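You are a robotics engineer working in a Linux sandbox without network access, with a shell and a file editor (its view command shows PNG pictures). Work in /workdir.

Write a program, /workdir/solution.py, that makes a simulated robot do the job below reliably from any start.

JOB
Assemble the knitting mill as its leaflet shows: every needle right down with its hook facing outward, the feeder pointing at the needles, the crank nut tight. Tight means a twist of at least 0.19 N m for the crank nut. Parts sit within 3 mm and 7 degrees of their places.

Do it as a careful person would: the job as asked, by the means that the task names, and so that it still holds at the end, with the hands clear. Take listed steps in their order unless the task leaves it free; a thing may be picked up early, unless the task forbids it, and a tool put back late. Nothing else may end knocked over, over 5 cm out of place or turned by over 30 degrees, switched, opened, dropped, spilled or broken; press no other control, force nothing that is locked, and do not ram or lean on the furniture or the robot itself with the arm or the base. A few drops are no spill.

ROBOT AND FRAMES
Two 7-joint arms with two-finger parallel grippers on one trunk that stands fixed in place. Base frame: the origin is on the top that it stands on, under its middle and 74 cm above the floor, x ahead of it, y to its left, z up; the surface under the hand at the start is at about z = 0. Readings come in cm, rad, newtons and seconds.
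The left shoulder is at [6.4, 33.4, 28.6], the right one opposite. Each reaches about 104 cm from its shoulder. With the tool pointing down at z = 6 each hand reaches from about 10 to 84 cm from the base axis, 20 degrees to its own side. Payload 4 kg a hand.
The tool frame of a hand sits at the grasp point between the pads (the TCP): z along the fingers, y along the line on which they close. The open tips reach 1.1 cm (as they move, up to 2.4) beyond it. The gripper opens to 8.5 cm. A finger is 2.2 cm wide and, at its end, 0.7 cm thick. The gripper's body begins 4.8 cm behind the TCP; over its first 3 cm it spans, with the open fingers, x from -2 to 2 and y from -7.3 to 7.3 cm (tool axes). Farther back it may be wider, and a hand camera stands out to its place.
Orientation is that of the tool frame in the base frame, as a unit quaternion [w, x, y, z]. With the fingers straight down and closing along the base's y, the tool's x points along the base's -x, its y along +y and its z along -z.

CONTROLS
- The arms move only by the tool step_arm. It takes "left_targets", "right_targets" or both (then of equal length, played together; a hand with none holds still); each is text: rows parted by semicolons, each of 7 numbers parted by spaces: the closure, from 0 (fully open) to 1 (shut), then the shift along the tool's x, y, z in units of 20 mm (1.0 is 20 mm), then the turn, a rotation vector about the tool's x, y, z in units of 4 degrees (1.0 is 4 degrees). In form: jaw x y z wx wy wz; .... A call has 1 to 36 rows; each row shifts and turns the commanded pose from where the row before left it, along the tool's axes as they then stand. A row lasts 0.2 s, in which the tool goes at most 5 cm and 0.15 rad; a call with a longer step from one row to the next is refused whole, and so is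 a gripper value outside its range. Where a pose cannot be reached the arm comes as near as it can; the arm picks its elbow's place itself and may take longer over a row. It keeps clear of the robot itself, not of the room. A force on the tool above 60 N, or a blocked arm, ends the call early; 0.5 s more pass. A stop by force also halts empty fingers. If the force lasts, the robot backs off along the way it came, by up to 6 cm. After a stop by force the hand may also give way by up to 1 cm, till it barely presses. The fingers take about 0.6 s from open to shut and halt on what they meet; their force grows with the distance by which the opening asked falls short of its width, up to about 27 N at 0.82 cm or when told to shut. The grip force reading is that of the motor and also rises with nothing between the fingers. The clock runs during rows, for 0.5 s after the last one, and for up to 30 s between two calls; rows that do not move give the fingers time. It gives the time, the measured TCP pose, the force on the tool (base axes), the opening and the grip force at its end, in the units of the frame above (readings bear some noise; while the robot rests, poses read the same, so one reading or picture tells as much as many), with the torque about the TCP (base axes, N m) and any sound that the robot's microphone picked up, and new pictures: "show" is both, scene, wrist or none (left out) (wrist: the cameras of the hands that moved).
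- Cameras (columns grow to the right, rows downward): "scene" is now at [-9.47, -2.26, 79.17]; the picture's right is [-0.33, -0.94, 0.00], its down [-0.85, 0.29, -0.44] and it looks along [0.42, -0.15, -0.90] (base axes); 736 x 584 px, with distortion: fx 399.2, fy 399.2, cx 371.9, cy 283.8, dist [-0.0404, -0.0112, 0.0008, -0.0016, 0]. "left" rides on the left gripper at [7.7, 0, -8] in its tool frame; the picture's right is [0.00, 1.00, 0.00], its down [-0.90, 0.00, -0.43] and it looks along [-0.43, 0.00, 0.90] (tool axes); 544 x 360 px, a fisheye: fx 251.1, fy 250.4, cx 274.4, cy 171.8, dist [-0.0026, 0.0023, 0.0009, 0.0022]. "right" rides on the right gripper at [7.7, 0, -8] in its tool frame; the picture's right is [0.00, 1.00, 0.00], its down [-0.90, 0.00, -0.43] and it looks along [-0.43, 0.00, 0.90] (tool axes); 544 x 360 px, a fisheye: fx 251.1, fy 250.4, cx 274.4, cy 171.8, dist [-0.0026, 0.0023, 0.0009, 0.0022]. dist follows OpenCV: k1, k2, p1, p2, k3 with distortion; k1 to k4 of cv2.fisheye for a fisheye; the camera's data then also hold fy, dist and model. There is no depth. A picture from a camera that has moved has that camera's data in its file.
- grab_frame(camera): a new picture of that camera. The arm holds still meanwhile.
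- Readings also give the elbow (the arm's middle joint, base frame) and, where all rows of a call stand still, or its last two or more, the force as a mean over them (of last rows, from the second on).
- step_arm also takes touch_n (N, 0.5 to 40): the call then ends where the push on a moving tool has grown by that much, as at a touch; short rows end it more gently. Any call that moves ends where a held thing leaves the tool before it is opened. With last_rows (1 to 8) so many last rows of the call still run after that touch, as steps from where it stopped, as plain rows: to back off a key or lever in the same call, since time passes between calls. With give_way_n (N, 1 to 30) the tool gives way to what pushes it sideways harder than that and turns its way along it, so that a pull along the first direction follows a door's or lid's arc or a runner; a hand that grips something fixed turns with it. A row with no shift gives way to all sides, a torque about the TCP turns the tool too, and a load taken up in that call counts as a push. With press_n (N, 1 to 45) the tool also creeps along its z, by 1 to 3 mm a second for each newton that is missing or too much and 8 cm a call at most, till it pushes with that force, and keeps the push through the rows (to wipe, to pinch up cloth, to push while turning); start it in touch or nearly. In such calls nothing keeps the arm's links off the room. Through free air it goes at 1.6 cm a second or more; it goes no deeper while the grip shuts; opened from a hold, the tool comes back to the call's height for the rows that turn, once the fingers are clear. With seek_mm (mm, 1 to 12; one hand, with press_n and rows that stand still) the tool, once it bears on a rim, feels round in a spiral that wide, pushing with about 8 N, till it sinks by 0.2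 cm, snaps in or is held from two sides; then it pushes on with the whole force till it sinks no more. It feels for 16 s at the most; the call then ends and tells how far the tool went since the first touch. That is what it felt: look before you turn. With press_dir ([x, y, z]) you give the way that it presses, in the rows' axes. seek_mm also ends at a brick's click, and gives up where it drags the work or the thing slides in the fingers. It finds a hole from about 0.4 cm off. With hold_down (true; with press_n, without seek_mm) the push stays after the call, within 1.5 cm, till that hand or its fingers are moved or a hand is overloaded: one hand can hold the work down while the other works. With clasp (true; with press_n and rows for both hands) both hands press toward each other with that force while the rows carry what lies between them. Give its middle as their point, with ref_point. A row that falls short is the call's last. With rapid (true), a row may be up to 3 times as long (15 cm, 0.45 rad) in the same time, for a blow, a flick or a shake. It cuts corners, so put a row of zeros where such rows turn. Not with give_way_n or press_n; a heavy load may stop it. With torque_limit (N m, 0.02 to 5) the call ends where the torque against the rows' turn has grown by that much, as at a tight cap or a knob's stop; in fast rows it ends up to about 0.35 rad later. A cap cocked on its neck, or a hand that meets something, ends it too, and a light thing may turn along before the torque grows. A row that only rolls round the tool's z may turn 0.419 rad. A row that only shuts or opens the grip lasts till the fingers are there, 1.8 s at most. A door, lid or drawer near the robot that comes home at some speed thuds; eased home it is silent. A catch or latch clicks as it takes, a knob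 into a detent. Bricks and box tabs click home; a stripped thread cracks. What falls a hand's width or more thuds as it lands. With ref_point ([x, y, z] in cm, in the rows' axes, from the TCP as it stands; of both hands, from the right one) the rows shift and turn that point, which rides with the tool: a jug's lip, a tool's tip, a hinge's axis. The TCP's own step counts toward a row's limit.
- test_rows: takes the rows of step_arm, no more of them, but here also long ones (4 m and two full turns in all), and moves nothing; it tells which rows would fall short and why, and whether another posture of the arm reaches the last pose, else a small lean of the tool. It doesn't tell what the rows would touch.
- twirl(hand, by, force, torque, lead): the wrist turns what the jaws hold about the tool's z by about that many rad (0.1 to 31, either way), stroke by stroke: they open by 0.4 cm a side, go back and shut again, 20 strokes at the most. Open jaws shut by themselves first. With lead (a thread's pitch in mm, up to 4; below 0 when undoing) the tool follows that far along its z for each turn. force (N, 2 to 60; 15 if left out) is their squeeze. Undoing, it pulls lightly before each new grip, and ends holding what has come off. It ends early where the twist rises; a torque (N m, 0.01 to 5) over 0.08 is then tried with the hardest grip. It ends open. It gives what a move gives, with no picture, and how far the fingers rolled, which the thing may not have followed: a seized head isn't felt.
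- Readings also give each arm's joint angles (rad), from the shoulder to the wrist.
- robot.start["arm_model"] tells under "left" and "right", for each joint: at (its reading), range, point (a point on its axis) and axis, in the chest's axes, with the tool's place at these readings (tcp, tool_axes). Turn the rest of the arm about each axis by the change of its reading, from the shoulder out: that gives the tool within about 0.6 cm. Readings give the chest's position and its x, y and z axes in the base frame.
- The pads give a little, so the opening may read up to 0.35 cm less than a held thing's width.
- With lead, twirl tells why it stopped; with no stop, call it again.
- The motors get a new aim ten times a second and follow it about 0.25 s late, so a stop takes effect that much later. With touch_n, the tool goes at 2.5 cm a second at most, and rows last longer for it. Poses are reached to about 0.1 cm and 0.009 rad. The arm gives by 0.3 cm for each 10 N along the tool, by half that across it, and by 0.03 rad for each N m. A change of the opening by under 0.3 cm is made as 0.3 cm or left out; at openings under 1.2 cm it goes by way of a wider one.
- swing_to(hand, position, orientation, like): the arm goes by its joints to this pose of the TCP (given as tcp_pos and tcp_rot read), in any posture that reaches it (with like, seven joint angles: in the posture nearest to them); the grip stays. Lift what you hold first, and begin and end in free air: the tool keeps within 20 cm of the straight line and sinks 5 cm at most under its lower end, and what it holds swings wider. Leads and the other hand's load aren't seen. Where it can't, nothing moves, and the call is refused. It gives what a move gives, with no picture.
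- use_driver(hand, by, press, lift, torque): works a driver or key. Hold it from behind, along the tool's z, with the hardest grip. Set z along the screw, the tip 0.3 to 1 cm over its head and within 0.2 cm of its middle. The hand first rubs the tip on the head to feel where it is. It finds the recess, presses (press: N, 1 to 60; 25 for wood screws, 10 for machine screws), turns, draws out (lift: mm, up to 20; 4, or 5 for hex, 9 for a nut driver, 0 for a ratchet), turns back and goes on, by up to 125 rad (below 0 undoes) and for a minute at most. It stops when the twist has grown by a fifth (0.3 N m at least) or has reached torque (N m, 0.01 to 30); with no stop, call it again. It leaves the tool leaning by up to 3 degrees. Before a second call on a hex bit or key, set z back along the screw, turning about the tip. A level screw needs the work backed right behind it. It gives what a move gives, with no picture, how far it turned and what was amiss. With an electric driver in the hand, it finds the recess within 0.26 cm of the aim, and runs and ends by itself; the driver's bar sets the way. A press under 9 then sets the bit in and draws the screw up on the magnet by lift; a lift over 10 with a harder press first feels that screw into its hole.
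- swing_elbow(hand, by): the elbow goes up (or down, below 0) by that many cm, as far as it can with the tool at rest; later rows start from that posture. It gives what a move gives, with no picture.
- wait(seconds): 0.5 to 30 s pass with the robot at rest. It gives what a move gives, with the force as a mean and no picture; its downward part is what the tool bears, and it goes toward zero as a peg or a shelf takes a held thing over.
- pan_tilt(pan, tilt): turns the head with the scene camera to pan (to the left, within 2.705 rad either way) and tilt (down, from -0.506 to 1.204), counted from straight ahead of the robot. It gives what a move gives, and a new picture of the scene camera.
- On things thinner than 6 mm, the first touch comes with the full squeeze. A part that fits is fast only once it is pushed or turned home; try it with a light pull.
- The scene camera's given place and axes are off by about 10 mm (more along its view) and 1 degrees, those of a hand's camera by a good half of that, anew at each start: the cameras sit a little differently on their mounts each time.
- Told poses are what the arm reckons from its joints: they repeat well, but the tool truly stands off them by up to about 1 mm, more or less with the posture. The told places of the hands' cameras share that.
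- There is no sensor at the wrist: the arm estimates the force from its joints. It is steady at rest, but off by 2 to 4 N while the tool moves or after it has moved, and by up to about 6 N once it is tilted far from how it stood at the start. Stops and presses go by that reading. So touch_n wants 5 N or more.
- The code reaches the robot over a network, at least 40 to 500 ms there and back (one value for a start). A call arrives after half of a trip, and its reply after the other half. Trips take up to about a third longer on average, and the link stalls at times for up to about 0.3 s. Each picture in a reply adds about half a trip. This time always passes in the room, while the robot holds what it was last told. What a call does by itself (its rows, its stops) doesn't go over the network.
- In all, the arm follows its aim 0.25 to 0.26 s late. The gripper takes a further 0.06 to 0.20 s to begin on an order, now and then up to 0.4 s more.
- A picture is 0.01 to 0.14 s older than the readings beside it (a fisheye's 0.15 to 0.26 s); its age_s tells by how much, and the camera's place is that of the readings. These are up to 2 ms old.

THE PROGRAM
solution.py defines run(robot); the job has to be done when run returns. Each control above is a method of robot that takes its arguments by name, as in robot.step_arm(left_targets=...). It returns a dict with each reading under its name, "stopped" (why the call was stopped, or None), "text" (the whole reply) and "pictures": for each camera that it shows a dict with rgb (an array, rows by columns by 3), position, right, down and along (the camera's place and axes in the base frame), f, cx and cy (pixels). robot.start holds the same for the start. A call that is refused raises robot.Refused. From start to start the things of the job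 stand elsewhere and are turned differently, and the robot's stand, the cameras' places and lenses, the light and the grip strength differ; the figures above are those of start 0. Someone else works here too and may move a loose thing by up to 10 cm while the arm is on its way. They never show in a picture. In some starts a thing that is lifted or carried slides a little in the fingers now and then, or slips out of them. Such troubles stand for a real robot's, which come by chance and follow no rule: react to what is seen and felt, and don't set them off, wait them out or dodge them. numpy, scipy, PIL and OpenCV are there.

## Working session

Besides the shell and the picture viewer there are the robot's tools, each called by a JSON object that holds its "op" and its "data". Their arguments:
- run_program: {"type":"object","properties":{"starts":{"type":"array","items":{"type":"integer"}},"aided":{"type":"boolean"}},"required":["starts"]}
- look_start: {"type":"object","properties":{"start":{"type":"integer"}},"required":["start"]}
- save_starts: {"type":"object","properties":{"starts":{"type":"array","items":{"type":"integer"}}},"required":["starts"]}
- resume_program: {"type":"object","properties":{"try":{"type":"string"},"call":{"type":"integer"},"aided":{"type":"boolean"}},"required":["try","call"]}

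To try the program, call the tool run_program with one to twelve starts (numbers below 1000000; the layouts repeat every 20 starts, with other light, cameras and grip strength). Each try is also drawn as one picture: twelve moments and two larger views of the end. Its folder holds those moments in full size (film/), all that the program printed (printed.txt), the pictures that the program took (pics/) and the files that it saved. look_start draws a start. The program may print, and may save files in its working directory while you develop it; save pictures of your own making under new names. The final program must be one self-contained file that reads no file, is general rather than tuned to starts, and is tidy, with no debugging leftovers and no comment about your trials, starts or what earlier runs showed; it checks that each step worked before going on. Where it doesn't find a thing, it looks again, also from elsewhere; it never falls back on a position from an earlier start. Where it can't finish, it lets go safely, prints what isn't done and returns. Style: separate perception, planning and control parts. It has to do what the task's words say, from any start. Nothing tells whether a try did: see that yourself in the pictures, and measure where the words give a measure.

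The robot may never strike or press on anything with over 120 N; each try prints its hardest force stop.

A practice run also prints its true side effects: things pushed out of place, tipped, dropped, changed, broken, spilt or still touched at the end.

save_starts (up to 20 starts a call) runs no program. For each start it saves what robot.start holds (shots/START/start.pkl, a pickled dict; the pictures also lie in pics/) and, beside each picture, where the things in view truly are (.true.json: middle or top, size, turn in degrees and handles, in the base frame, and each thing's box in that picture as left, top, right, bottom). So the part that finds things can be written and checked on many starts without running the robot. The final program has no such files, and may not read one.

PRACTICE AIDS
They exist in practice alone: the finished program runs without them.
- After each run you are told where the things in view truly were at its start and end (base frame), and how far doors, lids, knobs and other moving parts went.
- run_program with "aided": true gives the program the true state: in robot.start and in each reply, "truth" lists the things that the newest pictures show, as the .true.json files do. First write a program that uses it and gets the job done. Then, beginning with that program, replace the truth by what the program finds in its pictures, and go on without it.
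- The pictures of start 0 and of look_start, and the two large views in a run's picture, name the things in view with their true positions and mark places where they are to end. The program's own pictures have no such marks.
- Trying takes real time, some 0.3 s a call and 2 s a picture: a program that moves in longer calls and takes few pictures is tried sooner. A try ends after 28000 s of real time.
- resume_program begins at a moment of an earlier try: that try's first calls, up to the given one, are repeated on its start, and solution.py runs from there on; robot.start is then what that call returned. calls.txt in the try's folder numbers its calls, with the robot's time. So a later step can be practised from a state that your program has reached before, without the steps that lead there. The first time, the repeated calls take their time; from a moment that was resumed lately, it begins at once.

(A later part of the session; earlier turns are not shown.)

```bash
cd /workdir && cat src/a_geometry.py src/b_kit.py
```

```text
"""Assembles the knitting mill in the leaflet's order: cam ring, needle cylinder, crank, crank
nut, twelve needles, feeder mast, yarn feeder.

Parts are found by their colour and then measured by fitting their edges in the hand cameras'
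pictures. A held part and its seat are measured in one picture, so that the arm's own errors drop
out; the last centimetres go by touch. Each step is checked before the next one begins. A part that
slips from the fingers is searched for, stood up if it has fallen over, and taken again.
"""
import re
from collections import Counter, namedtuple
from contextlib import suppress
from copy import copy
from functools import cached_property, lru_cache
from itertools import chain, combinations, product

import cv2
import numpy as np
from scipy.ndimage import gaussian_filter1d
from scipy.optimize import least_squares
from scipy.spatial.transform import Rotation

# ======================================================================================
# Geometry. Lengths are in cm, angles in degrees, poses are 4 x 4 matrices.
# ======================================================================================

UP = np.array([0.0, 0.0, 1.0])


def pose(position=(0, 0, 0), yaw=0.0):
    c, s = np.cos(np.radians(yaw)), np.sin(np.radians(yaw))
    x, y, z = position
    return np.array([[c, -s, 0, x], [s, c, 0, y], [0, 0, 1, z], [0, 0, 0, 1.0]])


def shift(x=0.0, y=0.0, z=0.0):
    return pose((x, y, z))


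def raised(frame, by):
    return shift(z=by) @ frame


def twist(step):
    """The pose given by a shift (three numbers) and a rotation vector (three more)."""
    result = np.eye(4)
    result[:3, :3] = cv2.Rodrigues(np.radians(np.asarray(step[3:6], float)))[0]
    result[:3, 3] = step[:3]
    return result


def turn(x=0.0, y=0.0, z=0.0):
    return twist([0, 0, 0, x, y, z])


def untwist(frame):
    return np.r_[frame[:3, 3], np.degrees(Rotation.from_matrix(frame[:3, :3]).as_rotvec())]


def inverse(frame):
    result = np.eye(4)
    result[:3, :3] = frame[:3, :3].T
    result[:3, 3] = -frame[:3, :3].T @ frame[:3, 3]
    return result


def apply(frame, points):
    return np.asarray(points, float) @ frame[:3, :3].T + frame[:3, 3]


def from_axes(axes, position):
    """The pose with these three, not quite square, axes."""
    left, _, right = np.linalg.svd(np.array(axes, float).T)
    result = pose(position)
    result[:3, :3] = left @ right
    return result


def yaw_of(frame):
    return np.degrees(np.arctan2(frame[1, 0] - frame[0, 1], frame[0, 0] + frame[1, 1]))


def tilt_of(frame):
    return np.degrees(np.arccos(np.clip(frame[2, 2], -1, 1)))


def wrap(angle, period=360.0):
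    return (angle + period / 2) % period - period / 2


def unit(vectors):
    vectors = np.asarray(vectors, float)
    return vectors / np.maximum(np.linalg.norm(vectors, axis=-1, keepdims=True), 1e-12)


def distance(a, b):
    return float(np.linalg.norm(a[:3, 3] - b[:3, 3]))


def angle_between(a, b):
    return float(np.linalg.norm(untwist(inverse(a) @ b)[3:]))


def at_height(xy, z):
    return np.c_[xy, np.broadcast_to(z, len(xy))]


class Circle:
    def __init__(self, radius, centre=(0, 0)):
        self.radius, self.centre = radius, np.array(centre, float)

    def depth(self, xy):
        """How far points lie inside the outline."""
        return self.radius - np.linalg.norm(xy - self.centre, axis=-1)

    def points_at(self, angles):
        normals = np.c_[np.cos(angles), np.sin(angles)]
        return self.centre + self.radius * normals, normals

    def samples(self, spacing):
        """Points on the outline and their outward normals."""
        count = max(8, int(round(2 * np.pi * self.radius / spacing / 4)) * 4)
        return self.points_at((np.arange(count) + 0.5) * 2 * np.pi / count)

    def contour(self, spacing):
        return self.samples(spacing)[0]

    def flanks(self, eye):
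        """Where the outline's wall ends as seen from an eye."""
        away = eye[:2] - self.centre
        span = np.arccos(min(1.0, self.radius / max(np.linalg.norm(away), 1e-6)))
        return self.points_at(np.arctan2(away[1], away[0]) + np.array([-span, span]))[0]


class Polygon:
    """A convex outline, counterclockwise."""

    def __init__(self, corners):
        self.corners = np.array(corners, float)
        self.sides = np.roll(self.corners, -1, 0) - self.corners
        self.lengths = np.linalg.norm(self.sides, axis=1)
        self.normals = unit(self.sides[:, ::-1] * [1, -1])
        self.offsets = (self.normals * self.corners).sum(1)
        self.centre = self.corners.mean(0)
        self.radius = np.linalg.norm(self.corners - self.centre, axis=1).max()

    def depth(self, xy):
        return (self.offsets - xy @ self.normals.T).min(-1)

    def samples(self, spacing):
        counts = np.maximum(2, np.round(self.lengths / spacing)).astype(int)
        spare = np.minimum(0.33, 0.8 * spacing / self.lengths)
        along = np.concatenate([np.linspace(s, 1 - s, n) for s, n in zip(spare, counts)])
        side = np.repeat(np.arange(len(counts)), counts)
        return self.corners[side] + along[:, None] * self.sides[side], self.normals[side]

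    def contour(self, spacing):
        return np.vstack([self.corners, self.samples(spacing)[0]])

    def flanks(self, eye):
        facing = self.normals @ eye[:2] > self.offsets
        return self.corners[facing != np.roll(facing, 1)]


def rectangle(length, width, centre=(0, 0), yaw=0.0):
    corners = np.array([[-1, -1], [1, -1], [1, 1], [-1, 1]]) * [length / 2, width / 2]
    return Polygon(corners @ pose(yaw=yaw)[:2, :2].T + centre)


def square(side, centre=(0, 0)):
    return rectangle(side, side, centre)


class Prism:
    """An outline drawn up from one height to another, with holes right through. A blunt one stands
    for a rounded shape that shows no edges."""

    def __init__(self, outline, bottom, top, holes=(), blunt=False):
        self.outline, self.bottom, self.top = outline, bottom, top
        self.holes, self.blunt = holes, blunt

    def depth(self, points):
        """How far points lie inside; outside it is negative and no more than the true gap."""
        depth = np.minimum(points[..., 2] - self.bottom, self.top - points[..., 2])
        depth = np.minimum(depth, self.outline.depth(points[..., :2]))
        for hole in self.holes:
            depth = np.minimum(depth, -hole.depth(points[..., :2]))
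        return depth

    def hides(self, points, eye, margin):
        """Whether the lines of sight from the points to the eye come within a margin of it."""
        sight = eye - points
        slope = np.where(np.abs(sight[:, 2]) < 1e-9, 1e-9, sight[:, 2])
        levels = np.array([[self.bottom - margin], [self.top + margin]])
        slab = np.sort((levels - points[:, 2]) / slope, axis=0)
        flat = np.maximum((sight[:, :2] ** 2).sum(1), 1e-9)
        offset = self.outline.centre - points[:, :2]
        nearest = (offset * sight[:, :2]).sum(1) / flat
        chord = nearest ** 2 - ((offset ** 2).sum(1) - (self.outline.radius + 0.3) ** 2) / flat
        half = np.sqrt(np.maximum(chord, 0))
        first = np.maximum(np.maximum(slab[0], nearest - half), 0)
        last = np.minimum(np.minimum(slab[1], nearest + half), 1)
        crossing = first < last
        hidden = np.zeros(len(points), bool)
        if crossing.any():
            steps = np.linspace(first[crossing], last[crossing], 18)[1:-1, :, None]
            trail = points[crossing] + steps * sight[crossing]
            hidden[crossing] = (self.depth(trail) > -margin).any(0)
        return hidden

    def edges(self, eye, spacing):
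        """Points on the rims and flanks that an eye can tell apart, and their directions."""
        height = self.top - self.bottom
        for outline, outward in [(self.outline, 1)] + [(hole, -1) for hole in self.holes]:
            xy, normals = outline.samples(spacing)
            along = at_height(normals[:, ::-1] * [-1, 1], 0)
            for z, upward in ((self.top, 1), (self.bottom, -1)):
                points = at_height(xy, z)
                wall = outward * height * (unit(eye - points)[:, :2] * normals).sum(1) / spacing
                distinct = (wall > 0.7) | ((wall < 0.1) & (upward * (eye[2] - z) > 0))
                yield points[distinct], along[distinct]
        for xy in self.outline.flanks(eye):
            sight = unit(eye - [*xy, self.bottom + height / 2])
            count = int(height * np.hypot(sight[0], sight[1]) / spacing)
            levels = np.linspace(self.bottom, self.top, count + 1)[1:-1]
            yield at_height(np.tile(xy, (len(levels), 1)), levels), np.tile(UP, (len(levels), 1))

    def surface(self, spacing):
        """Points on its walls."""
        xy = np.vstack([outline.contour(spacing) for outline in (self.outline, *self.holes)])
        levels = np.linspace(self.bottom, self.top, 2 + int((self.top - self.bottom) / spacing))
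        return np.vstack([at_height(xy, z) for z in levels])


# ======================================================================================
# The kit. A part's frame lies on its underside, with z up as the part stands in the mill.
# ======================================================================================

Pinch = namedtuple("Pinch", "frame width bite effort")
Body = namedtuple("Body", "part place")
DOWN = turn(y=180)


def pinch(point, closing, width, bite, effort=0.0):
    """Where the pads take a part from above: the middle of their contact, the direction in which
    they close, the part's width there, how far the tips reach past, and how unwelcome it is."""
    return Pinch(pose(point, closing - 90) @ DOWN, width, bite, effort)


def wall_pinches(radius, z, width, bite):
    return [pinch(apply(turn(z=angle), [radius, 0, z]), angle, width, bite)
            for angle in range(0, 360, 30)]


def side_pinches(points, closing, width, bite, effort=0.0, rolls=(90, -90)):
    """Pinches on a part that has fallen on one of its sides. They close across its z, or, with a
    closing of 90, along it."""
    frames = [pose(point, roll) @ turn(y=90) @ turn(z=closing) @ DOWN
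              for point, roll in product(points, rolls)]
    return [Pinch(frame, width, bite, effort) for frame in frames]


def rod_pinches(levels, thickness, width, effort=0.0):
    """Pinches across a lying rod, with the fingertips just clear of what it lies on."""
    points = [(0, 0, z) for z in levels]
    return (side_pinches(points, 0, width, thickness / 2 - 0.1, effort)
            + side_pinches(points, 0, thickness, width / 2 - 0.1, effort, (0, 180)))


class Part:
    """A rigid shape. Marks are outlines seen on it, each with its height, and lines are further
    straight edges; period is the turn about z after which it looks the same. Spare pinches will
    do to move it but not to fit it; righting ones are for when it has fallen over, which it can
    do by the turns about x that are its falls."""

    def __init__(self, name, solids, marks=(), lines=(), colour=None, period=360, pinches=(),
                 spare=(), righting=(), falls=(), grain=0.6):
        self.name, self.solids, self.colour, self.falls = name, solids, colour, falls
        self.marks, self.lines = marks, np.array(lines, float)
        self.period, self.pinches, self.spare, self.righting = period, pinches, spare, righting
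        self.cloud = np.vstack([solid.surface(grain) for solid in solids])
        self.middle = (self.cloud.min(0) + self.cloud.max(0)) / 2
        self.radius = np.linalg.norm(self.cloud - self.middle, axis=1).max()

    @cached_property
    def bulk(self):
        """Points spread through its first solid."""
        wall = self.solids[0].surface(self.radius)
        ticks = np.linspace(wall.min(0), wall.max(0), 12)[1:-1].T
        points = np.array(list(product(*ticks)))
        return points[self.solids[0].depth(points) > 0.1]

    def resting(self, place, floor):
        """The place moved up or down until the part just touches a floor."""
        return raised(place, floor - apply(place, self.cloud)[:, 2].min())

    def depth(self, points):
        return np.max([solid.depth(points) for solid in self.solids], axis=0)

    def hides(self, points, eye, margin):
        sight = unit(eye - points)
        near = np.linalg.norm(np.cross(self.middle - points, sight), axis=1) < self.radius + 0.3
        hidden = np.zeros(len(points), bool)
        if near.any():
            hidden[near] = np.any([s.hides(points[near], eye, margin) for s in self.solids], axis=0)
        return hidden

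    def edges(self, eye, spacing):
        found = [edge for solid in self.solids if not solid.blunt
                 for edge in solid.edges(eye, spacing)]
        for outline, z in self.marks:
            xy, normals = outline.samples(spacing)
            found.append((at_height(xy, z), at_height(normals[:, ::-1] * [-1, 1], 0)))
        for start, end in self.lines:
            count = 1 + int(np.linalg.norm(end - start) / spacing)
            found.append((np.linspace(start, end, count + 2)[1:-1], [unit(end - start)] * count))
        return [np.vstack(column) for column in zip(*found)]


def gap(first, second, enough=4.0):
    """The room between two bodies, negative where they overlap."""
    middles = [apply(place, part.middle) for part, place in (first, second)]
    if np.linalg.norm(middles[0] - middles[1]) > first.part.radius + second.part.radius + enough:
        return enough
    for (part, place), (other, where) in ((first, second), (second, first)):
        points = apply(inverse(where) @ place, part.cloud)
        points = points[((points - other.middle) ** 2).sum(1) < (other.radius + enough) ** 2]
        if len(points):
            enough = min(enough, -other.depth(points).max())
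    return enough


def room(bodies, obstacles):
    return min((gap(body, obstacle) for body, obstacle in product(bodies, obstacles)), default=4.0)


BOARD_TOP = 1.1
BASE_HEIGHT = 3.2
SLOT_ANGLES = range(0, 360, 30)
SLOTS = [turn(z=angle) @ shift(4.81, 0, 2.1) for angle in SLOT_ANGLES]
RACK_HOLES = [pose((x, y, 0), -90) for x in (-6.75, -2.25, 2.25, 6.75) for y in (-5, 0, 5)]

# The base's frame lies on its top, in the middle of the disc, with the mast's socket toward +y.
SOCKET, SHAFT = (0, 9.19), (0, -12.78)
PEG = pose((0, 0, 8.5), -90)  # the feeder's place, from the mast's foot
BASE = Part("base", [Prism(rectangle(14, 26.4, (0, -2.39)), -BASE_HEIGHT, 0, blunt=True),
                     Prism(rectangle(14.85, 27.03, (0, -2.39)), -2.0, -0.32),
                     Prism(Circle(5.78), 0.1, 0.42),
                     Prism(square(5.19), 0.42, 2.18),
                     Prism(square(4.4), 2.18, 2.44, blunt=True),
                     Prism(square(2.35, SOCKET), 0, 1.8, [square(1.31, SOCKET)]),
                     Prism(Circle(0.88, SHAFT), 0, 0.84),
                     Prism(square(1.0, SHAFT), 0.84, 1.85),
                     Prism(Circle(0.3, SHAFT), 1.85, 3.35)],
            marks=[(Circle(1.99), 2.44)], colour="cream", grain=0.8)
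RING = Part("cam ring", [Prism(Circle(6.8), 0, 2.62, [Circle(5.86)])],
            colour="teal", period=0, pinches=wall_pinches(6.28, 1.8, 1.0, 0.85))
CYLINDER = Part("needle cylinder", [Prism(Circle(5.66), 0, 5.6, [Circle(3.89)]),
                                    Prism(Circle(4.7), 0, 2.0, [square(5.34)])],
                marks=[(rectangle(0.97, 0.67, slot[:2, 3], yaw_of(slot)), 5.6) for slot in SLOTS],
                colour="pink", period=90, pinches=wall_pinches(4.71, 4.4, 1.97, 1.2))
TUBE = Part("tube", [CYLINDER.solids[0], Prism(Circle(4.7), 0, 2.0, blunt=True)], period=0)
CRANK = Part("crank", [Prism(rectangle(6.39, 2.13, (2.04, 0)), 0, 1.2, [square(1.14)]),
                       Prism(Circle(0.77, (4.48, 0)), 1.5, 4.0)],
             colour="teal", pinches=[pinch((0.2, 0, 0.75), 90, 2.18, 0.45)],
             spare=[pinch((2.0, 0, 0.75), 90, 2.18, 0.45), pinch((2.04, 0, 0.75), 0, 6.39, 0.45),
                    *(pinch((4.48, 0, 3.0), angle, 1.55, 1.0) for angle in range(0, 180, 45)),
                    *side_pinches([(0.5, 0, 0.6), (2.0, 0, 0.6)], 90, 1.2, 0.5)],
             righting=side_pinches([(2.04, 0, 0.6)], 0, 6.39, 0.7), falls=(90, -90))
NUT = Part("crank nut", [Prism(Circle(1.25), 0.45, 1.44, [Circle(0.34)]),
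                         Prism(Circle(0.75), 0, 0.45, [Circle(0.34)])], colour="brass", period=0,
           pinches=[pinch((0, 0, 0.95), angle, 2.4, 0.57) for angle in range(0, 180, 30)],
           spare=[*side_pinches([(0, 0, 0.72)], 90, 1.44, 0.9),
                  *side_pinches([(0, 0, -0.25)], 0, 2.4, 1.53, 3),
                  *(Pinch(pose((0, 0, 0.9), yaw), 2.4, 0.35, 0) for yaw in range(0, 180, 45))],
           righting=side_pinches([(0, 0, 0.95)], 0, 2.4, 0.8), falls=(42, 90, 180))
NEEDLE = Part("needle", [Prism(rectangle(0.9, 0.6), 0.12, 7.7),
                         Prism(rectangle(0.66, 0.36), 0, 7.8, blunt=True)], grain=0.5,
              pinches=[pinch((0, 0, 6.3), 90, 0.6, 1.4), pinch((0, 0, 6.6), 0, 0.9, 1.2, 2.0)],
              spare=[*rod_pinches((2.6, 5.0), 0.6, 0.9, 0.5), *rod_pinches((1.2, 6.4), 0.6, 0.9, 2),
                     *side_pinches([(x, 0, 3.9) for x in (0, -0.7, 0.7)], 90, 7.8, 0.2, 6),
                     *side_pinches([(0, y, 3.9) for y in (-0.7, 0.7)], 90, 7.8, 0.35, 6, (0, 180))],
              righting=rod_pinches((3.7,), 0.6, 0.9))
# A needle's hook is a notch in its +x side.
NOTCH = [(0.45, 5.7), (-0.05, 6.3), (-0.05, 7.0), (0.25, 7.0), (0.25, 6.7), (0.45, 6.7)]
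HOOK = Part("hook", [Prism(rectangle(0.4, 0.6, (-0.25, 0)), 0, 7.5, blunt=True),
                     Prism(rectangle(0.9, 0.6), 0, 5.7, blunt=True),
                     Prism(rectangle(0.9, 0.6), 7.0, 7.6, blunt=True)],
            lines=[[(x, y, z) for x, z in ends] for ends in zip(NOTCH, NOTCH[1:])
                   for y in (-0.3, 0.3)] + [[(x, -0.3, z), (x, 0.3, z)] for x, z in NOTCH])
MAST = Part("feeder mast", [Prism(square(1.21), 0.12, 8.5), Prism(square(0.81), 8.5, 9.6),
                            Prism(square(0.5), 0, 9.8, blunt=True)], period=90,
            pinches=[pinch((0, 0, 7.0), angle, 1.2, 1.5) for angle in (0, 90)],
            spare=rod_pinches((1.5, 3.0, 6.0, 7.5), 1.2, 1.2, 1),
            righting=rod_pinches((4.9,), 1.2, 1.2))
FEEDER = Part("yarn feeder", [Prism(Polygon([(-1.07, -1.07), (1.05, -1.07), (3.16, -0.37),
                                             (3.16, 0.37), (1.05, 1.07), (-1.07, 1.07)]),
                                    0, 1.2, [square(0.92), Circle(0.24, (2.4, 0))])],
              colour="red", pinches=[pinch((0, 0, 0.75), 90, 2.18, 0.45)],
              spare=[pinch((1.05, 0, 0.75), 0, 4.23, 0.45),
                     *side_pinches([(0.5, 0, 0.6)], 90, 1.2, 0.5)],
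              righting=side_pinches([(1.05, 0, 0.6)], 0, 4.23, 0.7), falls=(90, -90))
RACK = Part("needle rack", [Prism(rectangle(17.48, 13.97), 0, 1.95)], colour="wood", period=180,
            grain=1.0)
HOLDER = Part("mast holder", [Prism(square(2.38), 0, 1.8)])
MAST_IN_HOLDER = Part(HOLDER.name, HOLDER.solids + MAST.solids, colour="wood", period=90)
RODS = (NEEDLE, MAST)

# The base stands between stops on a board, and the leaflet leans back behind the board. The bounds
# are the two walls and the shelf with its lamp and brackets. All this is in the base's frame.
BOARD = Part("board", [Prism(rectangle(34, 80.6, (1.8, -3.2)), -4.3, -BASE_HEIGHT)], grain=4)
STOPS = Part("stops", [Prism(square(3.4, (x, y)), -BASE_HEIGHT, -2.0)
                       for x in (-6.7, 6.7) for y in (-15.1, 10.3)], grain=1.0)
TABLE = Part("table", [Prism(rectangle(80, 120), -8, -4.3)], grain=10)
UNSEEN = Part("things not yet seen", [Prism(rectangle(46, 84, (-3, -3)), -4, 7)], grain=10)
LEAFLET = Part("leaflet", [Prism(rectangle(6, 52, (3, 0)), 0, 33)], grain=4)
LEAFLET_PLACE = shift(20.8, -6, -4.3) @ turn(y=23)
BOUNDS = Part("bounds", [Prism(rectangle(10, 130, (44, 0)), -5, 90),
                         Prism(rectangle(100, 10, (0, -64)), -5, 90),
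                         Prism(rectangle(30, 160, (33, 10)), 63.5, 110),
                         Prism(rectangle(20, 160, (32, 10)), 61, 64),
                         Prism(rectangle(10, 160, (39, 10)), 51, 62)], grain=15)

# The robot's own columns, in its frame.
TRUNK = Part("trunk", [Prism(Circle(5.0, (6, side * 33)), 0, 20) for side in (1, -1)]
             + [Prism(Circle(7.0, (6, side * 33)), 20, 35) for side in (1, -1)]
             + [Prism(rectangle(22, 9, (-2, 0)), 0, 16), Prism(square(12, (-5, 0)), 16, 85)],
             grain=2)
# Wrist and camera, in the tool frame.
WRIST = Part("wrist", [Prism(Circle(4.7), -36, -9), Prism(rectangle(17, 5, (2, 0)), -12.5, -7.3)],
             grain=1.5)
WIDE_OPEN = 8.5


def tip_reach(opening):
    """How far the fingertips reach beyond the TCP."""
    return np.sqrt(5.75 ** 2 - (opening / 2 - 0.57) ** 2) - 3.3


@lru_cache(maxsize=None)
def fingers(opening):
    """The fingers and their links in the tool frame."""
    tip, inner = tip_reach(opening), opening / 2
    solids = [Prism(rectangle(4, 2 * min(inner + 4.6, 7.3)), -4.8, max(tip - 5.8, -4.7)),
              Prism(rectangle(4, 12.4 + 0.26 * opening), -10, -4.8)]
    steps = ((2.2, 0.7, 0.9, 0), (2.2, 1.2, 3.9, 0.9), (2.8, 3.1, 6.0, 3.9))
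    for side, (width, thickness, back, front) in product((1, -1), steps):
        outline = rectangle(width, thickness, (0, side * (inner + thickness / 2)))
        solids.append(Prism(outline, tip - back, tip - front))
    return Part("fingers", solids, grain=0.8)


def hand(tool, opening):
    return [Body(fingers(round(min(opening, WIDE_OPEN), 1)), tool), Body(WRIST, tool)]


def link(start, end):
    """An arm's link between two joints."""
    along = unit(end - start)
    across = unit(np.cross(along, [1.0, 0.1, 0.0]))
    part = Part("link", [Prism(Circle(6.0), -4, np.linalg.norm(end - start) + 4)], grain=4)
    return Body(part, from_axes([across, np.cross(along, across), along], start))
```

```bash
cd /workdir && cat src/f_cell.py && sed -n 1,260p src/g_task.py
```

```text
# The corners, from the base, of the space in which an empty hand can turn about freely.
FREE_AIR = np.array([(-20, -44, 20), (9, 60, 22)])


class Cell:
    """Both arms in the room: one works while the other waits beside the board."""

    def __init__(self, robot):
        self.robot, self.scene = robot, Scene()
        self.arms = [Arm(robot, side) for side in ("left", "right")]

    def other(self, arm):
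        return self.arms[arm is self.arms[0]]

    def working(self):
        return max(self.arms, key=lambda arm: distance(arm.aim, self.berth(arm)))

    def berth(self, arm):
        side = 1 if arm.side == "left" else -1
        return pose(apply(self.scene.base, (6, 49 * side, 21)), 180) @ DOWN

    def obstacles(self, arm, *without, parked=False):
        other = self.other(arm)
        joints = other.chain.solve(self.berth(other)) if parked else other.joints
        zones = [Body(BOUNDS, self.scene.base), Body(TRUNK, np.eye(4)),
                 *other.chain.bodies(joints, other.opening)]
        return Obstacles(self.scene.bodies(*without), zones)

    def cross(self, arm, target):
        """Goes up and across to above a pose. Returns whether there was a free way."""
        route = crossing(arm, target, self.obstacles(arm))
        with suppress(NoWay):
            if route:
                start, end, joints = route
                arm.move(start)
                if distance(start, end) > 10 or np.abs(joints - arm.joints).max() > 0.4:
                    arm.swing(end, joints)
                arm.move(end)
                return True
        return False

    def detour(self, arm, target):
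        """Crosses by way of a stop above the base, which keeps a long swing off the leaflet."""
        above = apply(self.scene.base, (0, 0, 20))
        stops = [from_axes(tool[:3, :3].T, above) for tool in (target, arm.aim)]
        return any(self.cross(arm, stop) and self.cross(arm, target) for stop in stops)

    def travel(self, arm, target):
        """Goes up, across and down to a pose. A part that would land on its feet is kept low,
        so that it cannot fall far."""
        if arm.load and arm.load.part not in RODS:
            for stop in stairs(arm, target, self.obstacles(arm)):
                self.cross(arm, stop)
        if not (self.cross(arm, target) or self.detour(arm, target)):
            raise NoWay(f"the {arm.side} arm has no free way")
        if arm.aim[2, 3] - target[2, 3] > 1:
            arm.move(raised(target, min(arm.aim[2, 3] - target[2, 3], 5)))
            if arm.feel(target):
                raise Setback(f"the {arm.side} hand met something on its way down")
        arm.move(target)

    def withdraw(self, arm):
        """Brings the elbow up, and the hand away from the side wall and from under the shelf."""
        arm.raise_elbow()
        target = arm.aim.copy()
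        target[:3, 3] = np.clip(target[:3, 3], *(self.scene.base[:3, 3] + FREE_AIR))
        arm.move(target)

    def park(self, arm):
        if distance(arm.aim, self.berth(arm)) > 3:
            self.travel(arm, self.berth(arm))

    def engage(self, arm):
        self.park(self.other(arm))

    def look_at(self, arm, point, away):
        tool = vantage(arm, point, away, self.obstacles(arm))
        if tool is None:
            raise NoWay(f"the {arm.side} arm cannot get a view")
        self.travel(arm, tool)
        return arm.look()

    def look_round(self, arm, point, eye):
        views = []
        for tool in circuit(arm, point, eye, self.obstacles(arm)):
            with suppress(NoWay):
                self.travel(arm, tool)
                arm.open_to(WIDE_OPEN)
                views.append(arm.look())
        return views

    def views_of(self, point, eyes):
        """Pictures of a point from several sides by the nearer hand, from the first of these
        distances that a hand can keep; none if there is no room."""
        arms = sorted(self.arms, key=lambda arm: np.linalg.norm(arm.aim[:3, 3] - point))
        for eye, arm in product(eyes, arms):
            if circuit(arm, point, eye, self.obstacles(arm, parked=True)):
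                self.engage(arm)
                views = self.look_round(arm, point, eye)
                if len(views) > 1:
                    return views
        return []


# ======================================================================================
# The job
# ======================================================================================

# Seats are given in the host's frame. So far above its seat a part meets its guide (entry), and is
# surely inside it (caught).
Step = namedtuple("Step", "part host seats entry caught")
NEEDLES = [f"needle {number}" for number in range(1, 13)]
LOOSE = (RACK, CYLINDER, RING, CRANK, FEEDER, NUT, MAST_IN_HOLDER)
STORES = {NEEDLE: RACK, MAST: MAST_IN_HOLDER}
LEANS = (0, -10, 10, -20, 20, -30, 30)
STEEP_LEANS = (0, -15, 15, -25, 25, -35, 35, -45, 45)
# A part that is let go so far from upright sinks onto its feet.
TIPS = {CRANK: (30, -30), NUT: (20, -20), FEEDER: (35, -35)}
SIDES = [turn(x=90), turn(x=-90), turn(y=90), turn(y=-90)]
NUT_PITCH = 1.0  # mm
NUT_TORQUE, NUT_TIGHT = 0.3, 0.22  # N m: what is aimed at, and what will do
TRIES = 6
# The head's pans and tilts, and points in the base's frame for the hands, to look for a thing.
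GLANCES = [(0, 1.1), (0.4, 1.0), (-0.4, 1.0), (0, 0.8)]
LOOKOUTS = [(x, y, -3) for x in (6, -10) for y in (-30, -12, 8, 28)]
# How far to the side of a point and above it the camera is held: to search, and to look closely.
FAR_EYES, NEAR_EYES = [(11, 25), (5, 28)], [(10, 15), (10, 19), (11, 23), (5, 26)]
# Offsets in the tool's axes for further tries at a narrow hole.
NUDGES = [(0, 0), (0, 0), (0.12, 0), (-0.12, 0), (0, 0.08), (0, -0.08),
          (0.26, 0), (-0.26, 0), (0.4, 0), (-0.4, 0)]


def turned(position, step):
    return [pose(position, yaw) for yaw in range(0, 360, step)]


STEPS = [Step(RING, BASE, turned((0, 0, 0), 30), 0.42, 0.25),
         Step(CYLINDER, BASE, turned((0, 0, 0.6), 90), 1.85, 1.0),
         Step(CRANK, BASE, [pose((*SHAFT, 0.84), 180)], 2.55, 0.6),
         Step(NUT, CRANK, turned((0, 0, 1.66), 30), 0.85, 0.4),
         *[Step(NEEDLE, CYLINDER, SLOTS, 3.5, 2.0)] * len(SLOTS),
         Step(MAST, BASE, turned((*SOCKET, 0), 90), 1.8, 1.0),
         Step(FEEDER, MAST, turned((0, 0, 8.5), 90), 1.3, 0.7)]


class Workshop(Cell):
    """Keeps track of where the things are."""

    def __init__(self, robot):
        super().__init__(robot)
        self.taken = set()

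    def head_views(self):
        """Pictures from the head as it stands, and then turned in other ways."""
        for glance in (None, *GLANCES):
            reply = (self.robot.pan_tilt(pan=glance[0], tilt=glance[1]) if glance
                     else self.robot.grab_frame(camera="scene"))
            yield View(reply["pictures"]["scene"], told_camera(reply["pictures"]["scene"]))

    def find_base(self):
        """Finds the base roughly. The cameras' places are off mostly along their views."""
        for view in chain(self.head_views(), map(Arm.look, self.arms)):
            found = find(view, BASE, self.scene)
            if found and found[0].quality > 0.55:
                place, along = found[0].place, view.camera[:3, 2]
                return pose(along * (BOARD_TOP + BASE_HEIGHT - place[2, 3]) / along[2]) @ place
        raise Setback("the mill's base is nowhere to be seen")

    def calibrate(self, arm):
        """Finds how the camera sits on the hand by looking at the base from three sides."""
        views = self.look_round(arm, apply(self.scene.base, BASE.middle), (6.2, 23.3))
        fits = [sight_base(view, self.scene.base) for view in views]
        if len(fits) < 3 or min(found.quality for found in fits) < 0.45:
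            raise Setback(f"the {arm.side} camera cannot make out the base")
        sightings = [found.place for found in fits]
        mount, self.scene.base, misfit = camera_mount(views, sightings, arm.mount)
        if misfit > 5:
            raise Setback(f"the {arm.side} camera's views do not agree")
        arm.mount, arm.gains = mount, white_balance(views, self.scene.base)
        for view in views:
            view.camera, view.gains = view.tool @ mount, arm.gains
        return views

    def survey(self):
        self.scene.things = {UNSEEN.name: Body(UNSEEN, self.scene.base)}
        for arm in self.arms:
            self.withdraw(arm)
        views = []
        for arm, side in zip(self.arms[::-1], (-1, 1)):
            self.engage(arm)
            views += self.calibrate(arm)
            views.append(self.look_at(arm, apply(self.scene.base, (3, 17 * side, -3)), 38))
        del self.scene.things[UNSEEN.name]
        for part in [part for part in LOOSE if not self.spot(views, part, part.name)]:
            self.locate(part, part.name)

    def register(self, name, part, place):
        """Notes a thing's place. The rack and the holder bring along the rods that are in them."""
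        if part is RACK:
            place = place @ turn(z=180 * round(yaw_of(inverse(self.scene.base) @ place) / 180))
            name = RACK.name
            for needle, hole in zip(NEEDLES, RACK_HOLES):
                if needle not in self.taken:
                    self.scene.note(needle, NEEDLE, place @ hole)
        elif part is MAST_IN_HOLDER:
            self.scene.note(MAST.name, MAST, place)
            name, part = HOLDER.name, HOLDER
        self.scene.note(name, part, place)

    def forget(self, name):
        """Drops a thing from the scene; a rod that was not yet taken goes with its whole store."""
        names = [name]
        if name in NEEDLES and name not in self.taken:
            names = [RACK.name, *(set(NEEDLES) - self.taken)]
        elif name == MAST.name and name not in self.taken:
            names.append(HOLDER.name)
        for each in names:
            self.scene.things.pop(each, None)

    def spot(self, views, part, name):
        """Notes the part's best place in the views. Returns whether it is in any."""
        found = max(chain(*(find(view, part, self.scene) for view in views)), key=merit,
                    default=None)
        if found is None or merit(found) < (0.72 if part is RACK else 0.45):
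            return False
        self.register(name, part, found.place if leans(part, found.place)
                      else self.scene.settled(part, found.place))
        return True

    def leads(self, part):
        """Where to look for a missing part: under the hand that is out, wherever the head sees its
        colour, and then all over the board."""
        here = np.r_[self.working().aim[:2, 3], BOARD_TOP]
        yield here
        self.park(self.working())
        points = []
        for view in self.head_views() if part.colour else ():
            view.gains = white_balance([view], self.scene.base)
            for guess in guesses(view, part, self.scene):
                point = apply(guess, part.middle)
                if all(np.linalg.norm(point - other) > 8 for other in points):
                    points.append(point)
        for group in (points, apply(self.scene.base, LOOKOUTS)):
            yield from sorted(group, key=lambda point: np.linalg.norm(point - here))[:8]

    def examine(self, part, name, guess):
        """Looks closely at where a stray part seems to be. Returns whether it is there."""
        self.scene.note(name, part, guess)
        try:
            views = self.views_of(apply(guess, part.middle), NEAR_EYES)
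        finally:
            self.forget(name)
        place = confirm(views, self.scene, part, guess) if views else guess
        if place is not None:
            self.scene.note(name, part, place)
        return place is not None

    def locate(self, part, name):
        """Makes sure where a part is. One that has been put down is looked at again, and a rod
        that was not yet taken is sought by its store."""
        stray = name in self.taken
        if name in self.scene.things and (not stray
                                          or self.examine(part, name, self.scene[name].place)):
            return
        part = part if stray else STORES.get(part, part)
        for point in self.leads(part):
            views = self.views_of(point, FAR_EYES)
            if stray and views:
                if any(self.examine(part, name, guess)
                       for guess in find_strays(views, part, self.scene, point)[:3]):
                    return
            elif self.spot(views, part, name):
                return
        raise Setback(f"the {part.name} is nowhere to be seen")

    def measure_source(self, view, name):
        """Measures a part that is about to be taken. Returns how far it is from where it was."""
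        part, before = self.scene[name]
        stray, others = name in self.taken, self.scene.screens(name)
        if stray:
            found = fit([view], part, before, others, SNUG)
        elif part is NEEDLE:
            found = track(view, self.scene, RACK.name, 0.8, focus=before[:3, 3])
            needle = fit([view], part, found.place @ RACK_HOLES[NEEDLES.index(name)], others, FIRM)
            part, found = RACK, found._replace(quality=(found.quality + needle.quality) / 2)
        elif part is MAST:
            part, others = MAST_IN_HOLDER, self.scene.screens(name, HOLDER.name)
            found = fit([view], part, search([view], part, [before], others, 0.8)[0], others, FLAT)
        else:
            found = refit([view], self.scene, part, before, others)
            if found.quality < 0.6:
                found = max([found, *(refit([view], self.scene, part, other.place, others)
                                      for other in find(view, part, self.scene)[:3])], key=merit)
        if found.quality < (0.25 if stray else 0.45):
            self.forget(name)
            raise Setback(f"the {name} is not where it was")
        self.register(name, part, found.place)
        after = self.scene[name].place
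        return distance(before, after) + angle_between(before, after) / 15


class Assembly(Workshop):
    def __init__(self, robot):
        super().__init__(robot)
        self.fitted, self.blocked, self.nut_tight = {}, set(), False
        self.current, self.choice, self.mishaps = None, [], Counter()

    def free_seats(self, step):
        host = self.scene[step.host.name].place
        if step.host is MAST:
            inward = self.scene.base[:3, 3] - host[:3, 3]
            return [max(step.seats, key=lambda seat: (host @ seat)[:3, 0] @ inward)]
        return [seat for seat in step.seats
                if not any(seat is taken for taken in self.fitted.values())]

    def clearing(self, name, part, stances):
        """A step that puts a part, in one of these stances, where the board is clear."""
        others = self.scene.screens(name)
        seats = [part.resting(spot @ stance @ pose(-part.middle), -BASE_HEIGHT)
                 for x, y, stance in product(range(-8, 13, 5), range(-37, 32, 6), stances)
                 for spot in turned((x, y, 0), 90)]
        rooms = [room([Body(part, self.scene.base @ seat)], others) for seat in seats]
        clear = [seat for seat, free in zip(seats, rooms) if free > 0.9 * max(rooms)]
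        return Step(part, BOARD, clear, 0, 0.5)

    def interims(self, name, part, place):
        """Steps that put a part out of the way, the most useful first, each with the grasps for
        it. An upright part goes into its store or onto the board."""
        if upright(place):
            if part is NEEDLE:
                leg = Step(part, RACK, [RACK_HOLES[NEEDLES.index(name)]], 1.95, 1.0)
            elif part is MAST:
                leg = Step(part, HOLDER, turned((0, 0, 0), 90), 1.8, 1.0)
            else:
                leg = self.clearing(name, part, [pose()])
            yield leg, grasps([*part.pinches, *part.spare], LEANS)
        if part.righting and (part in RODS or not upright(place)):
            yield from self.rightings(name, part, place)

    def rightings(self, name, part, place):
        """A fallen part is stood up by a quarter turn of the hand. Failing that, it is laid on its
        side, or moved as it lies, to a spot where the next quarter turn can be made."""
        leg = self.clearing(name, part, [turn(x=tip) for tip in TIPS.get(part, [0])])
        choices = grasps(part.righting, STEEP_LEANS)
        yield leg, choices
        ladder = [[max(SIDES if part in RODS else SIDES[:2], key=lambda side: side[2] @ place[2])]]
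        if place[2, 2] < -0.7 and 180 in part.falls:
            ladder = [[turn(x=105), turn(x=-105)], [turn(x=180)]]
        for stances in ladder:
            onward = [(arm, grasp) for arm, grasp in product(self.arms, choices)
                      if any(self.handy(name, seat, arm, grasp) for seat in leg.seats)]
            leg = self.clearing(name, part, stances)
            leg = leg._replace(seats=[seat for seat in leg.seats
                                      if any(self.handy(name, seat, *way) for way in onward)])
            choices = grasps([*part.righting, *part.spare], STEEP_LEANS)
            yield leg, choices

    def handy(self, name, seat, arm, grasp):
        """Whether an arm has no trouble with a grasp at a seat on the board."""
        tool = self.scene.base @ seat @ grasp.tool
        return steep(tool) and strain(arm, tool, grasp.width + TAKING_GAP,
                                      self.obstacles(arm, name, parked=True))[0] < 4

    def next_name(self, step):
```

```bash
cd /workdir && sed -n 260,520p src/g_task.py && cat src/e_control.py
```

```text
    def next_name(self, step):
        """A needle that has gone astray comes first, unless it is boxed in. Then come those
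        nearest to a shoulder, while the cylinder is still open."""
        def rank(name):
            if name in self.blocked:
                return np.inf
            if name in self.taken or name not in self.scene.things:
                return 0
            return min(np.linalg.norm(self.scene[name].place[:2, 3] - arm.chain.shoulder[:2])
                       for arm in self.arms)

        if step.part is not NEEDLE:
            return step.part.name
        return min((name for name in NEEDLES if name not in self.fitted), key=rank)

    def plan_leg(self, name, leg, choices):
        """Changing hands costs extra, and so do a hand and a grasp that have had a mishap."""
        seats, host = self.free_seats(leg), self.scene[leg.host.name].place
        options = []
        for arm in self.arms:
            obstacles = self.obstacles(arm, name, parked=True)
            change = 0.0 if arm is self.working() else 0.7
            for grasp in choices:
                mishaps = self.mishaps[name, arm] + self.mishaps[name, arm, grasp.tool.tobytes()]
                options.append((grasp.effort + change + mishaps, arm, grasp, obstacles))
        plan = best_plan(self.scene[name], [host @ seat for seat in seats], options)
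        return plan and (plan.arm, plan.grasp, leg, seats[plan.seat])

    def plan(self, name, step):
        """The arm, grasp, leg and seat for a part's next trip. Where no grasp serves both the
        part's place and its seat, that is a trip to an interim place."""
        part, place = self.scene[name]
        direct = step, grasps(part.pinches, (0,) if part is NUT else LEANS)
        for leg, choices in chain([direct], self.interims(name, part, place)):
            plan = self.plan_leg(name, leg, choices)
            if plan:
                return plan
        self.blocked.add(name)
        if name not in self.taken:
            self.forget(name)
        raise Setback(f"neither hand can take the {name}")

    def fetch(self, name, step):
        """Takes a part. It is looked at from above and again between the open fingers."""
        for _ in range(5):
            arm, grasp, leg, seat = self.plan(name, step)
            self.choice = [(name, arm), (name, arm, grasp.tool.tobytes())]
            self.engage(arm)
            arm.open_to(grasp.width + TAKING_GAP)
            self.travel(arm, raised(self.scene[name].place @ grasp.tool, 6))
            if self.measure_source(arm.look(), name) > 1.0:
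                continue
            tool = self.scene[name].place @ grasp.tool
            arm.move(raised(tool, 4))
            if not arm.feel(tool) and self.measure_source(arm.look(), name) < 0.5:
                arm.take(*self.scene[name], grasp)
                self.taken.add(name)
                self.forget(name)
                return arm, leg, seat
            arm.move(raised(tool, 6))
        raise Setback(f"the fingers do not get round the {name}")

    def sight(self, arm, step, seat):
        """Measures the load and its host in one picture. Returns the tool's pose at the seat."""
        view, host = arm.look(), step.host.name
        place = held(view, arm.load, arm.contact)
        if place is None:
            raise Setback(f"the {step.part.name} cannot be made out in the fingers")
        arm.load = Body(step.part, inverse(view.tool) @ place)
        focus = (self.scene[host].place @ seat)[:3, 3]
        measured = track(view, self.scene, host, 0.5, [Body(step.part, place)], focus)
        if measured.quality < 0.35:
            raise Setback(f"the {host} is not where it was")
        self.register(host, step.host, measured.place)
        return self.goal(arm, step, seat)

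    def goal(self, arm, step, seat):
        return self.scene[step.host.name].place @ seat @ inverse(arm.load.place)

    def insert(self, arm, step, seat):
        """Lowers the load into its seat. A rod would pivot in the fingers if it were rubbed round
        on the rim, so it is lifted and set down anew instead."""
        host = self.scene[step.host.name]
        focus = (host.place @ seat)[:3, 3] + step.entry * UP
        self.travel(arm, hover(arm, self.goal(arm, step, seat), host, focus, step.entry + 1.3,
                               self.obstacles(arm)))
        for nudge in NUDGES if step.part in RODS else NUDGES[:3]:
            goal = self.sight(arm, step, seat)
            start = pose(goal[:3, :2] @ nudge) @ raised(goal, step.entry + 0.8)
            if np.linalg.norm(start[:2, 3] - arm.aim[:2, 3]) > 0.8:
                arm.move(raised(start, max(arm.aim[2, 3] - start[2, 3], 0)))
            arm.move(start)
            arm.press(10, step.entry + 0.8)
            short = arm.measured[2, 3] - goal[2, 3]
            if short > step.caught and step.part not in RODS:
                arm.seek()
                short = arm.measured[2, 3] - goal[2, 3]
            if 0.25 < short < step.entry - 0.3:
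                arm.press(20, short)
                short = arm.measured[2, 3] - goal[2, 3]
            if short < step.caught:
                return
            if short > step.entry - 0.3:
                rim = raised(arm.measured @ arm.load.place, step.entry - short)
                arm.load = Body(step.part, inverse(arm.measured) @ rim)
            arm.move(raised(goal, max(short, step.entry) + 1.3))
        raise Setback(f"the {step.part.name} will not go in")

    def deliver(self, arm, name, step, seat):
        """Brings the load to a seat and lets go of it there."""
        if step.host is BOARD:
            self.travel(arm, raised(self.goal(arm, step, seat), 2))
            arm.feel(self.goal(arm, step, seat))
            place = self.scene.settled(step.part, self.scene.base @ seat)
        else:
            self.insert(arm, step, seat)
            place = self.scene[step.host.name].place @ seat
        arm.open_to(arm.width + RELEASING_GAP)
        self.scene.note(name, step.part, place)
        if step.host in (RACK, HOLDER):
            self.taken.remove(name)
        released = arm.measured
        arm.move(raised(arm.aim, 6))
        if step.host is MAST:
            self.plumb(arm, released)

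    def plumb(self, arm, tool):
        """The feeder's weight can hold the mast aslant in its socket. The hand then takes the
        feeder again as it was let go, and eases the mast back until it rights itself."""
        for _ in range(TRIES):
            offset = sag(arm.look(), self.scene)
            if np.linalg.norm(offset) < 0.15:
                return
            arm.move(pose(offset) @ tool)
            arm.shut()
            arm.move(pose(0.25 * offset) @ tool)
            arm.open_to(arm.width + RELEASING_GAP)
            arm.move(raised(tool, 6))

    def inspect(self, arm, name):
        """Checks that a part sits in its place, if need be with a second look from elsewhere."""
        part, place = self.scene[name]
        if not (seated(arm.look(), self.scene, name)
                or seated(self.look_at(arm, apply(place, part.middle), 26), self.scene, name)):
            self.forget(name)
            raise Setback(f"the {name} does not sit in its place")

    def mount(self, step):
        name = self.current = self.next_name(step)
        for _ in range(6):
            self.locate(step.part, name)
            arm, leg, seat = self.fetch(name, step)
            self.deliver(arm, name, leg, seat)
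            if leg is step:
                self.inspect(arm, name)
                self.fitted[name] = seat
                return
        raise Setback(f"the {name} cannot be taken in a way that suits its seat")

    def tighten(self):
        """Screws the nut down with the hand that is above it. The fingertips are brought back to
        just above the crank between the rounds."""
        arm, grip = self.working(), NUT.pinches[0]
        if not self.nut_tight:
            crank = self.scene[CRANK.name].place
            height = crank[2, 3] + CRANK.solids[0].top + 0.35 + tip_reach(grip.width)
            tool = pose((*crank[:2, 3], height), yaw_of(arm.aim @ DOWN)) @ DOWN
            arm.open_to(grip.width + TAKING_GAP)
            arm.move(raised(tool, 3))
            if arm.feel(tool):
                raise Setback("the fingers do not get round the crank nut")
            for _ in range(10):
                arm.level(height)
                self.nut_tight = arm.screw(NUT_TORQUE, NUT_PITCH) >= NUT_TIGHT
                if self.nut_tight:
                    break
            else:
                raise Setback("the crank nut does not become tight")
        arm.move(raised(arm.aim, 6))

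    def stow(self, arm):
        """Puts the load down in the nearest place out of the way that the arm can manage."""
        obstacles, opening = self.obstacles(arm), arm.width + RELEASING_GAP
        for leg, _ in self.interims(self.current, arm.load.part, arm.aim @ arm.load.place):
            goals = [self.goal(arm, leg, seat) for seat in leg.seats]
            costs = [strain(arm, goal, opening, obstacles)[0] + distance(arm.aim, goal) / 15
                     for goal in goals]
            if min(costs, default=np.inf) < np.inf:
                return self.deliver(arm, self.current, leg, leg.seats[np.argmin(costs)])
        raise Setback(f"there is no place for the {self.current}")

    def recover(self):
        """Frees the working hand and lifts it clear."""
        arm = self.working()
        self.mishaps.update(self.choice)
        if arm.load:
            self.stow(arm)
        elif arm.closure == 1:
            arm.open_to(arm.width + RELEASING_GAP)
        arm.move(raised(arm.aim, max(BOARD_TOP + 17 - arm.aim[2, 3], 0)))

    def persist(self, action, *arguments):
        for attempt in range(1, TRIES + 1):
            try:
                if attempt > 1:
                    self.recover()
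                return action(*arguments)
            except Setback as setback:
                if attempt == TRIES:
                    raise
                print(f"Trying again: {setback}.")

    def build(self):
        self.scene.base = self.find_base()
        self.persist(self.survey)
        for step in STEPS[len(self.fitted):]:
            self.persist(self.mount, step)
            if step.part is NUT:
                self.persist(self.tighten)

    def let_go(self, arm):
        """Lowers the load until it rests on something, and opens."""
        if arm.load:
            arm.feel(raised(arm.aim, -arm.aim[2, 3]))
            arm.open_to(arm.width + RELEASING_GAP)
            arm.move(raised(arm.aim, 8))

    def retire(self):
        """Empties both hands and takes them clear of the mill."""
        if self.scene.base is None:
            return
        arm = self.working()
        for action in (self.stow, self.let_go):
            with suppress(Setback):
                if arm.load:
                    action(arm)
        with suppress(Setback):
            self.persist(self.park, arm)

    def left_to_do(self):
        missing = Counter(step.part.name for step in STEPS[len(self.fitted):])
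        jobs = [f"fit {count} x {name}" for name, count in missing.items()]
        return jobs + ([] if self.nut_tight else ["tighten the crank nut"])


def run(robot):
    assembly = Assembly(robot)
    try:
        assembly.build()
        print("The knitting mill is assembled.")
    except Setback as setback:
        print(f"Stopped because {setback}. Not done: {', '.join(assembly.left_to_do())}.")
    assembly.retire()
# ======================================================================================
# Control
# ======================================================================================

OPENINGS = (0, 0.85, 1.31, 1.73, 2.53, 3.4, 4.23, 5.91, 8.5)
CLOSURES = (1, 0.9, 0.85, 0.8, 0.7, 0.6, 0.5, 0.3, 0)
GIVE = 0.03  # cm for each newton along the tool


class Setback(Exception):
    """Something went wrong that another try may mend."""


class NoWay(Setback):
    """The arm cannot get to where it was to go."""


class Arm:
    """One arm. Rows are steps from the commanded pose, so that pose is kept here as the aim."""

    def __init__(self, robot, side):
        start = robot.start
        self.robot, self.side, self.reading = robot, side, start
        chest = from_axes(start["chest axes"], start["chest position"])
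        self.chain = Chain(start["arm_model"][side], chest)
        self.told_mount = inverse(self.chain.tool) @ told_camera(start["pictures"][side])
        self.mount, self.gains = self.told_mount, 1.0
        self.aim = self.measured
        self.closure = np.interp(self.opening, OPENINGS, CLOSURES)
        self.load, self.contact, self.width = None, None, 0.0

    def read(self, name):
        return np.array(self.reading[f"{self.side}_{name}"], float)

    @property
    def measured(self):
        frame = pose(self.read("tcp_pos"))
        frame[:3, :3] = Rotation.from_quat(np.roll(self.read("tcp_rot"), -1)).as_matrix()
        return frame

    @property
    def joints(self):
        return self.read("joint angles")

    @property
    def opening(self):
        return max(float(self.read("opening")), 0.0)

    def look(self):
        picture = self.robot.grab_frame(camera=self.side)["pictures"][self.side]
        tool = told_camera(picture) @ inverse(self.told_mount)
        tool[:3, 3] = self.read("tcp_pos")
        return View(picture, tool @ self.mount, hand(tool, self.opening)[0], self.gains)

    def call(self, method, **arguments):
        """Runs a control, and notices when the load is gone. Returns why it stopped, if it did."""
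        try:
            self.reading = method(**arguments)
        except self.robot.Refused as refusal:
            raise NoWay(f"the {self.side} arm refused a move: {refusal}") from None
        stopped = self.reading["stopped"] or ""
        if self.load and ("left the tool" in stopped or self.opening < self.width - 0.4):
            name, self.load, self.aim = self.load.part.name, None, self.measured
            raise Setback(f"the {name} slipped out of the fingers")
        return stopped

    def play(self, steps, **options):
        rows = [[self.closure, *step[:3] / 2, *step[3:] / 4] for step in steps]
        text = "; ".join(" ".join(f"{value:.5f}" for value in row) for row in rows)
        return self.call(self.robot.step_arm, **{f"{self.side}_targets": text}, **options)

    def follow(self, target, stride, **options):
        """Goes straight toward a pose. Returns whether a touch ended it."""
        start, change = self.aim, untwist(inverse(self.aim) @ target)
        count = 1 + int(max(np.linalg.norm(change[:3]) / stride, np.linalg.norm(change[3:]) / 6))
        path = [start @ twist(change * share) for share in np.linspace(0, 1, count + 1)]
        steps = [untwist(inverse(a) @ b) for a, b in zip(path, path[1:])] + [np.zeros(6)]
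        for first in range(0, len(steps), 36):
            stopped = self.play(steps[first:first + 36], **options)
            if "as much as was asked" in stopped:
                gone = untwist(inverse(start) @ self.measured)[:3]
                share = gone @ change[:3] / (change[:3] @ change[:3] + 1e-9)
                self.aim = start @ twist(change * share)
                return True
            if stopped:
                self.aim = self.measured
                if "left the tool" in stopped:
                    return self.follow(target, stride, **options)
                raise Setback(f"the {self.side} arm {stopped}")
        self.aim = target
        return False

    def move(self, target):
        """Goes straight through free air. A miss corrects the aim that is kept."""
        for _ in range(2):
            if distance(self.aim, target) < 0.02 and angle_between(self.aim, target) < 0.2:
                return
            self.follow(target, 2.0 if self.load else 3.0)
            miss = self.measured[:3, 3] - target[:3, 3]
            self.aim = pose(np.where(np.abs(miss) > 0.14, miss, 0)) @ target
            if angle_between(self.measured, target) > 1.2:
                self.aim = self.measured
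            elif distance(self.aim, target) < 0.4:
                return
        raise Setback(f"the {self.side} arm fell short of a pose")

    def feel(self, target, stride=0.5, force=8):
        """Goes slowly toward a pose. Returns whether it met something on the way."""
        return self.follow(target, stride, touch_n=force)

    def swing(self, target, joints):
        quaternion = np.roll(Rotation.from_matrix(target[:3, :3]).as_quat(), 1)
        stopped = self.call(self.robot.swing_to, hand=self.side, position=target[:3, 3].tolist(),
                            orientation=quaternion.tolist(), like=joints.tolist())
        self.aim = target
        if stopped or distance(self.measured, target) > 0.5:
            self.aim = self.measured
            raise Setback(f"the {self.side} arm did not finish a swing: {stopped}")

    def raise_elbow(self):
        self.call(self.robot.swing_elbow, hand=self.side, by=12)

    def press(self, force, depth):
        """Sinks straight down, by about this depth, until it pushes with the force."""
        for _ in range(3):
            before = self.measured[2, 3]
            self.push(force, 5 + int(4 * depth))
            if self.read("force")[2] > force - 4 or before - self.measured[2, 3] < 0.1:
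                return
            depth = 1

    def push(self, force, rows, **options):
        stopped = self.play([np.zeros(6)] * rows, press_n=force,
                            press_dir=(-self.aim[2, :3]).tolist(), **options)
        basis = self.measured if stopped else self.aim
        self.aim = raised(basis, self.measured[2, 3] - GIVE * self.read("force")[2] - basis[2, 3])

    def seek(self):
        """Feels round on a rim for the hole."""
        self.push(10, 4, seek_mm=3)

    def open_to(self, width):
        self.load, width = None, min(width, WIDE_OPEN)
        self.closure = np.interp(width, OPENINGS, CLOSURES)
        if abs(self.opening - width) > 0.2:
            self.play([np.zeros(6)])

    def shut(self):
        self.closure = 1.0
        self.play([np.zeros(6)])

    def take(self, part, place, grasp):
        """Shuts the fingers on a part. Load and contact are kept in the tool frame."""
        self.shut()
        if not -0.35 < self.opening - grasp.width < 0.45:
            self.open_to(max(grasp.width + TAKING_GAP, self.opening + RELEASING_GAP))
            raise Setback(f"the fingers did not close on the {part.name}")
        miss = twist(untwist(inverse(self.measured) @ place @ grasp.tool) * [1, 0, 1, 0, 1, 0])
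        self.load, self.width = Body(part, miss @ inverse(grasp.tool)), self.opening
        self.contact = self.load.place @ grasp.contact

    def level(self, z):
        """Points the tool straight down at a height, without rolling it."""
        self.move(pose((*self.aim[:2, 3], z), yaw_of(self.aim @ DOWN)) @ DOWN)

    def screw(self, torque, lead):
        """Turns what is between the fingers clockwise for a while. Returns the twist that ended
        it: the one asked for, or that at which the fingers slipped, else 0."""
        stopped = self.call(self.robot.twirl, hand=self.side, by=9, torque=torque, lead=lead)
        self.aim, self.closure = self.measured, np.interp(self.opening, OPENINGS, CLOSURES)
        if "nothing" in stopped:
            raise Setback("the fingers lost the nut")
        slipped = re.search(r"about ([\d.]+) N m", stopped)
        return torque if "torque asked" in stopped else float(slipped[1]) if slipped else 0.0
```

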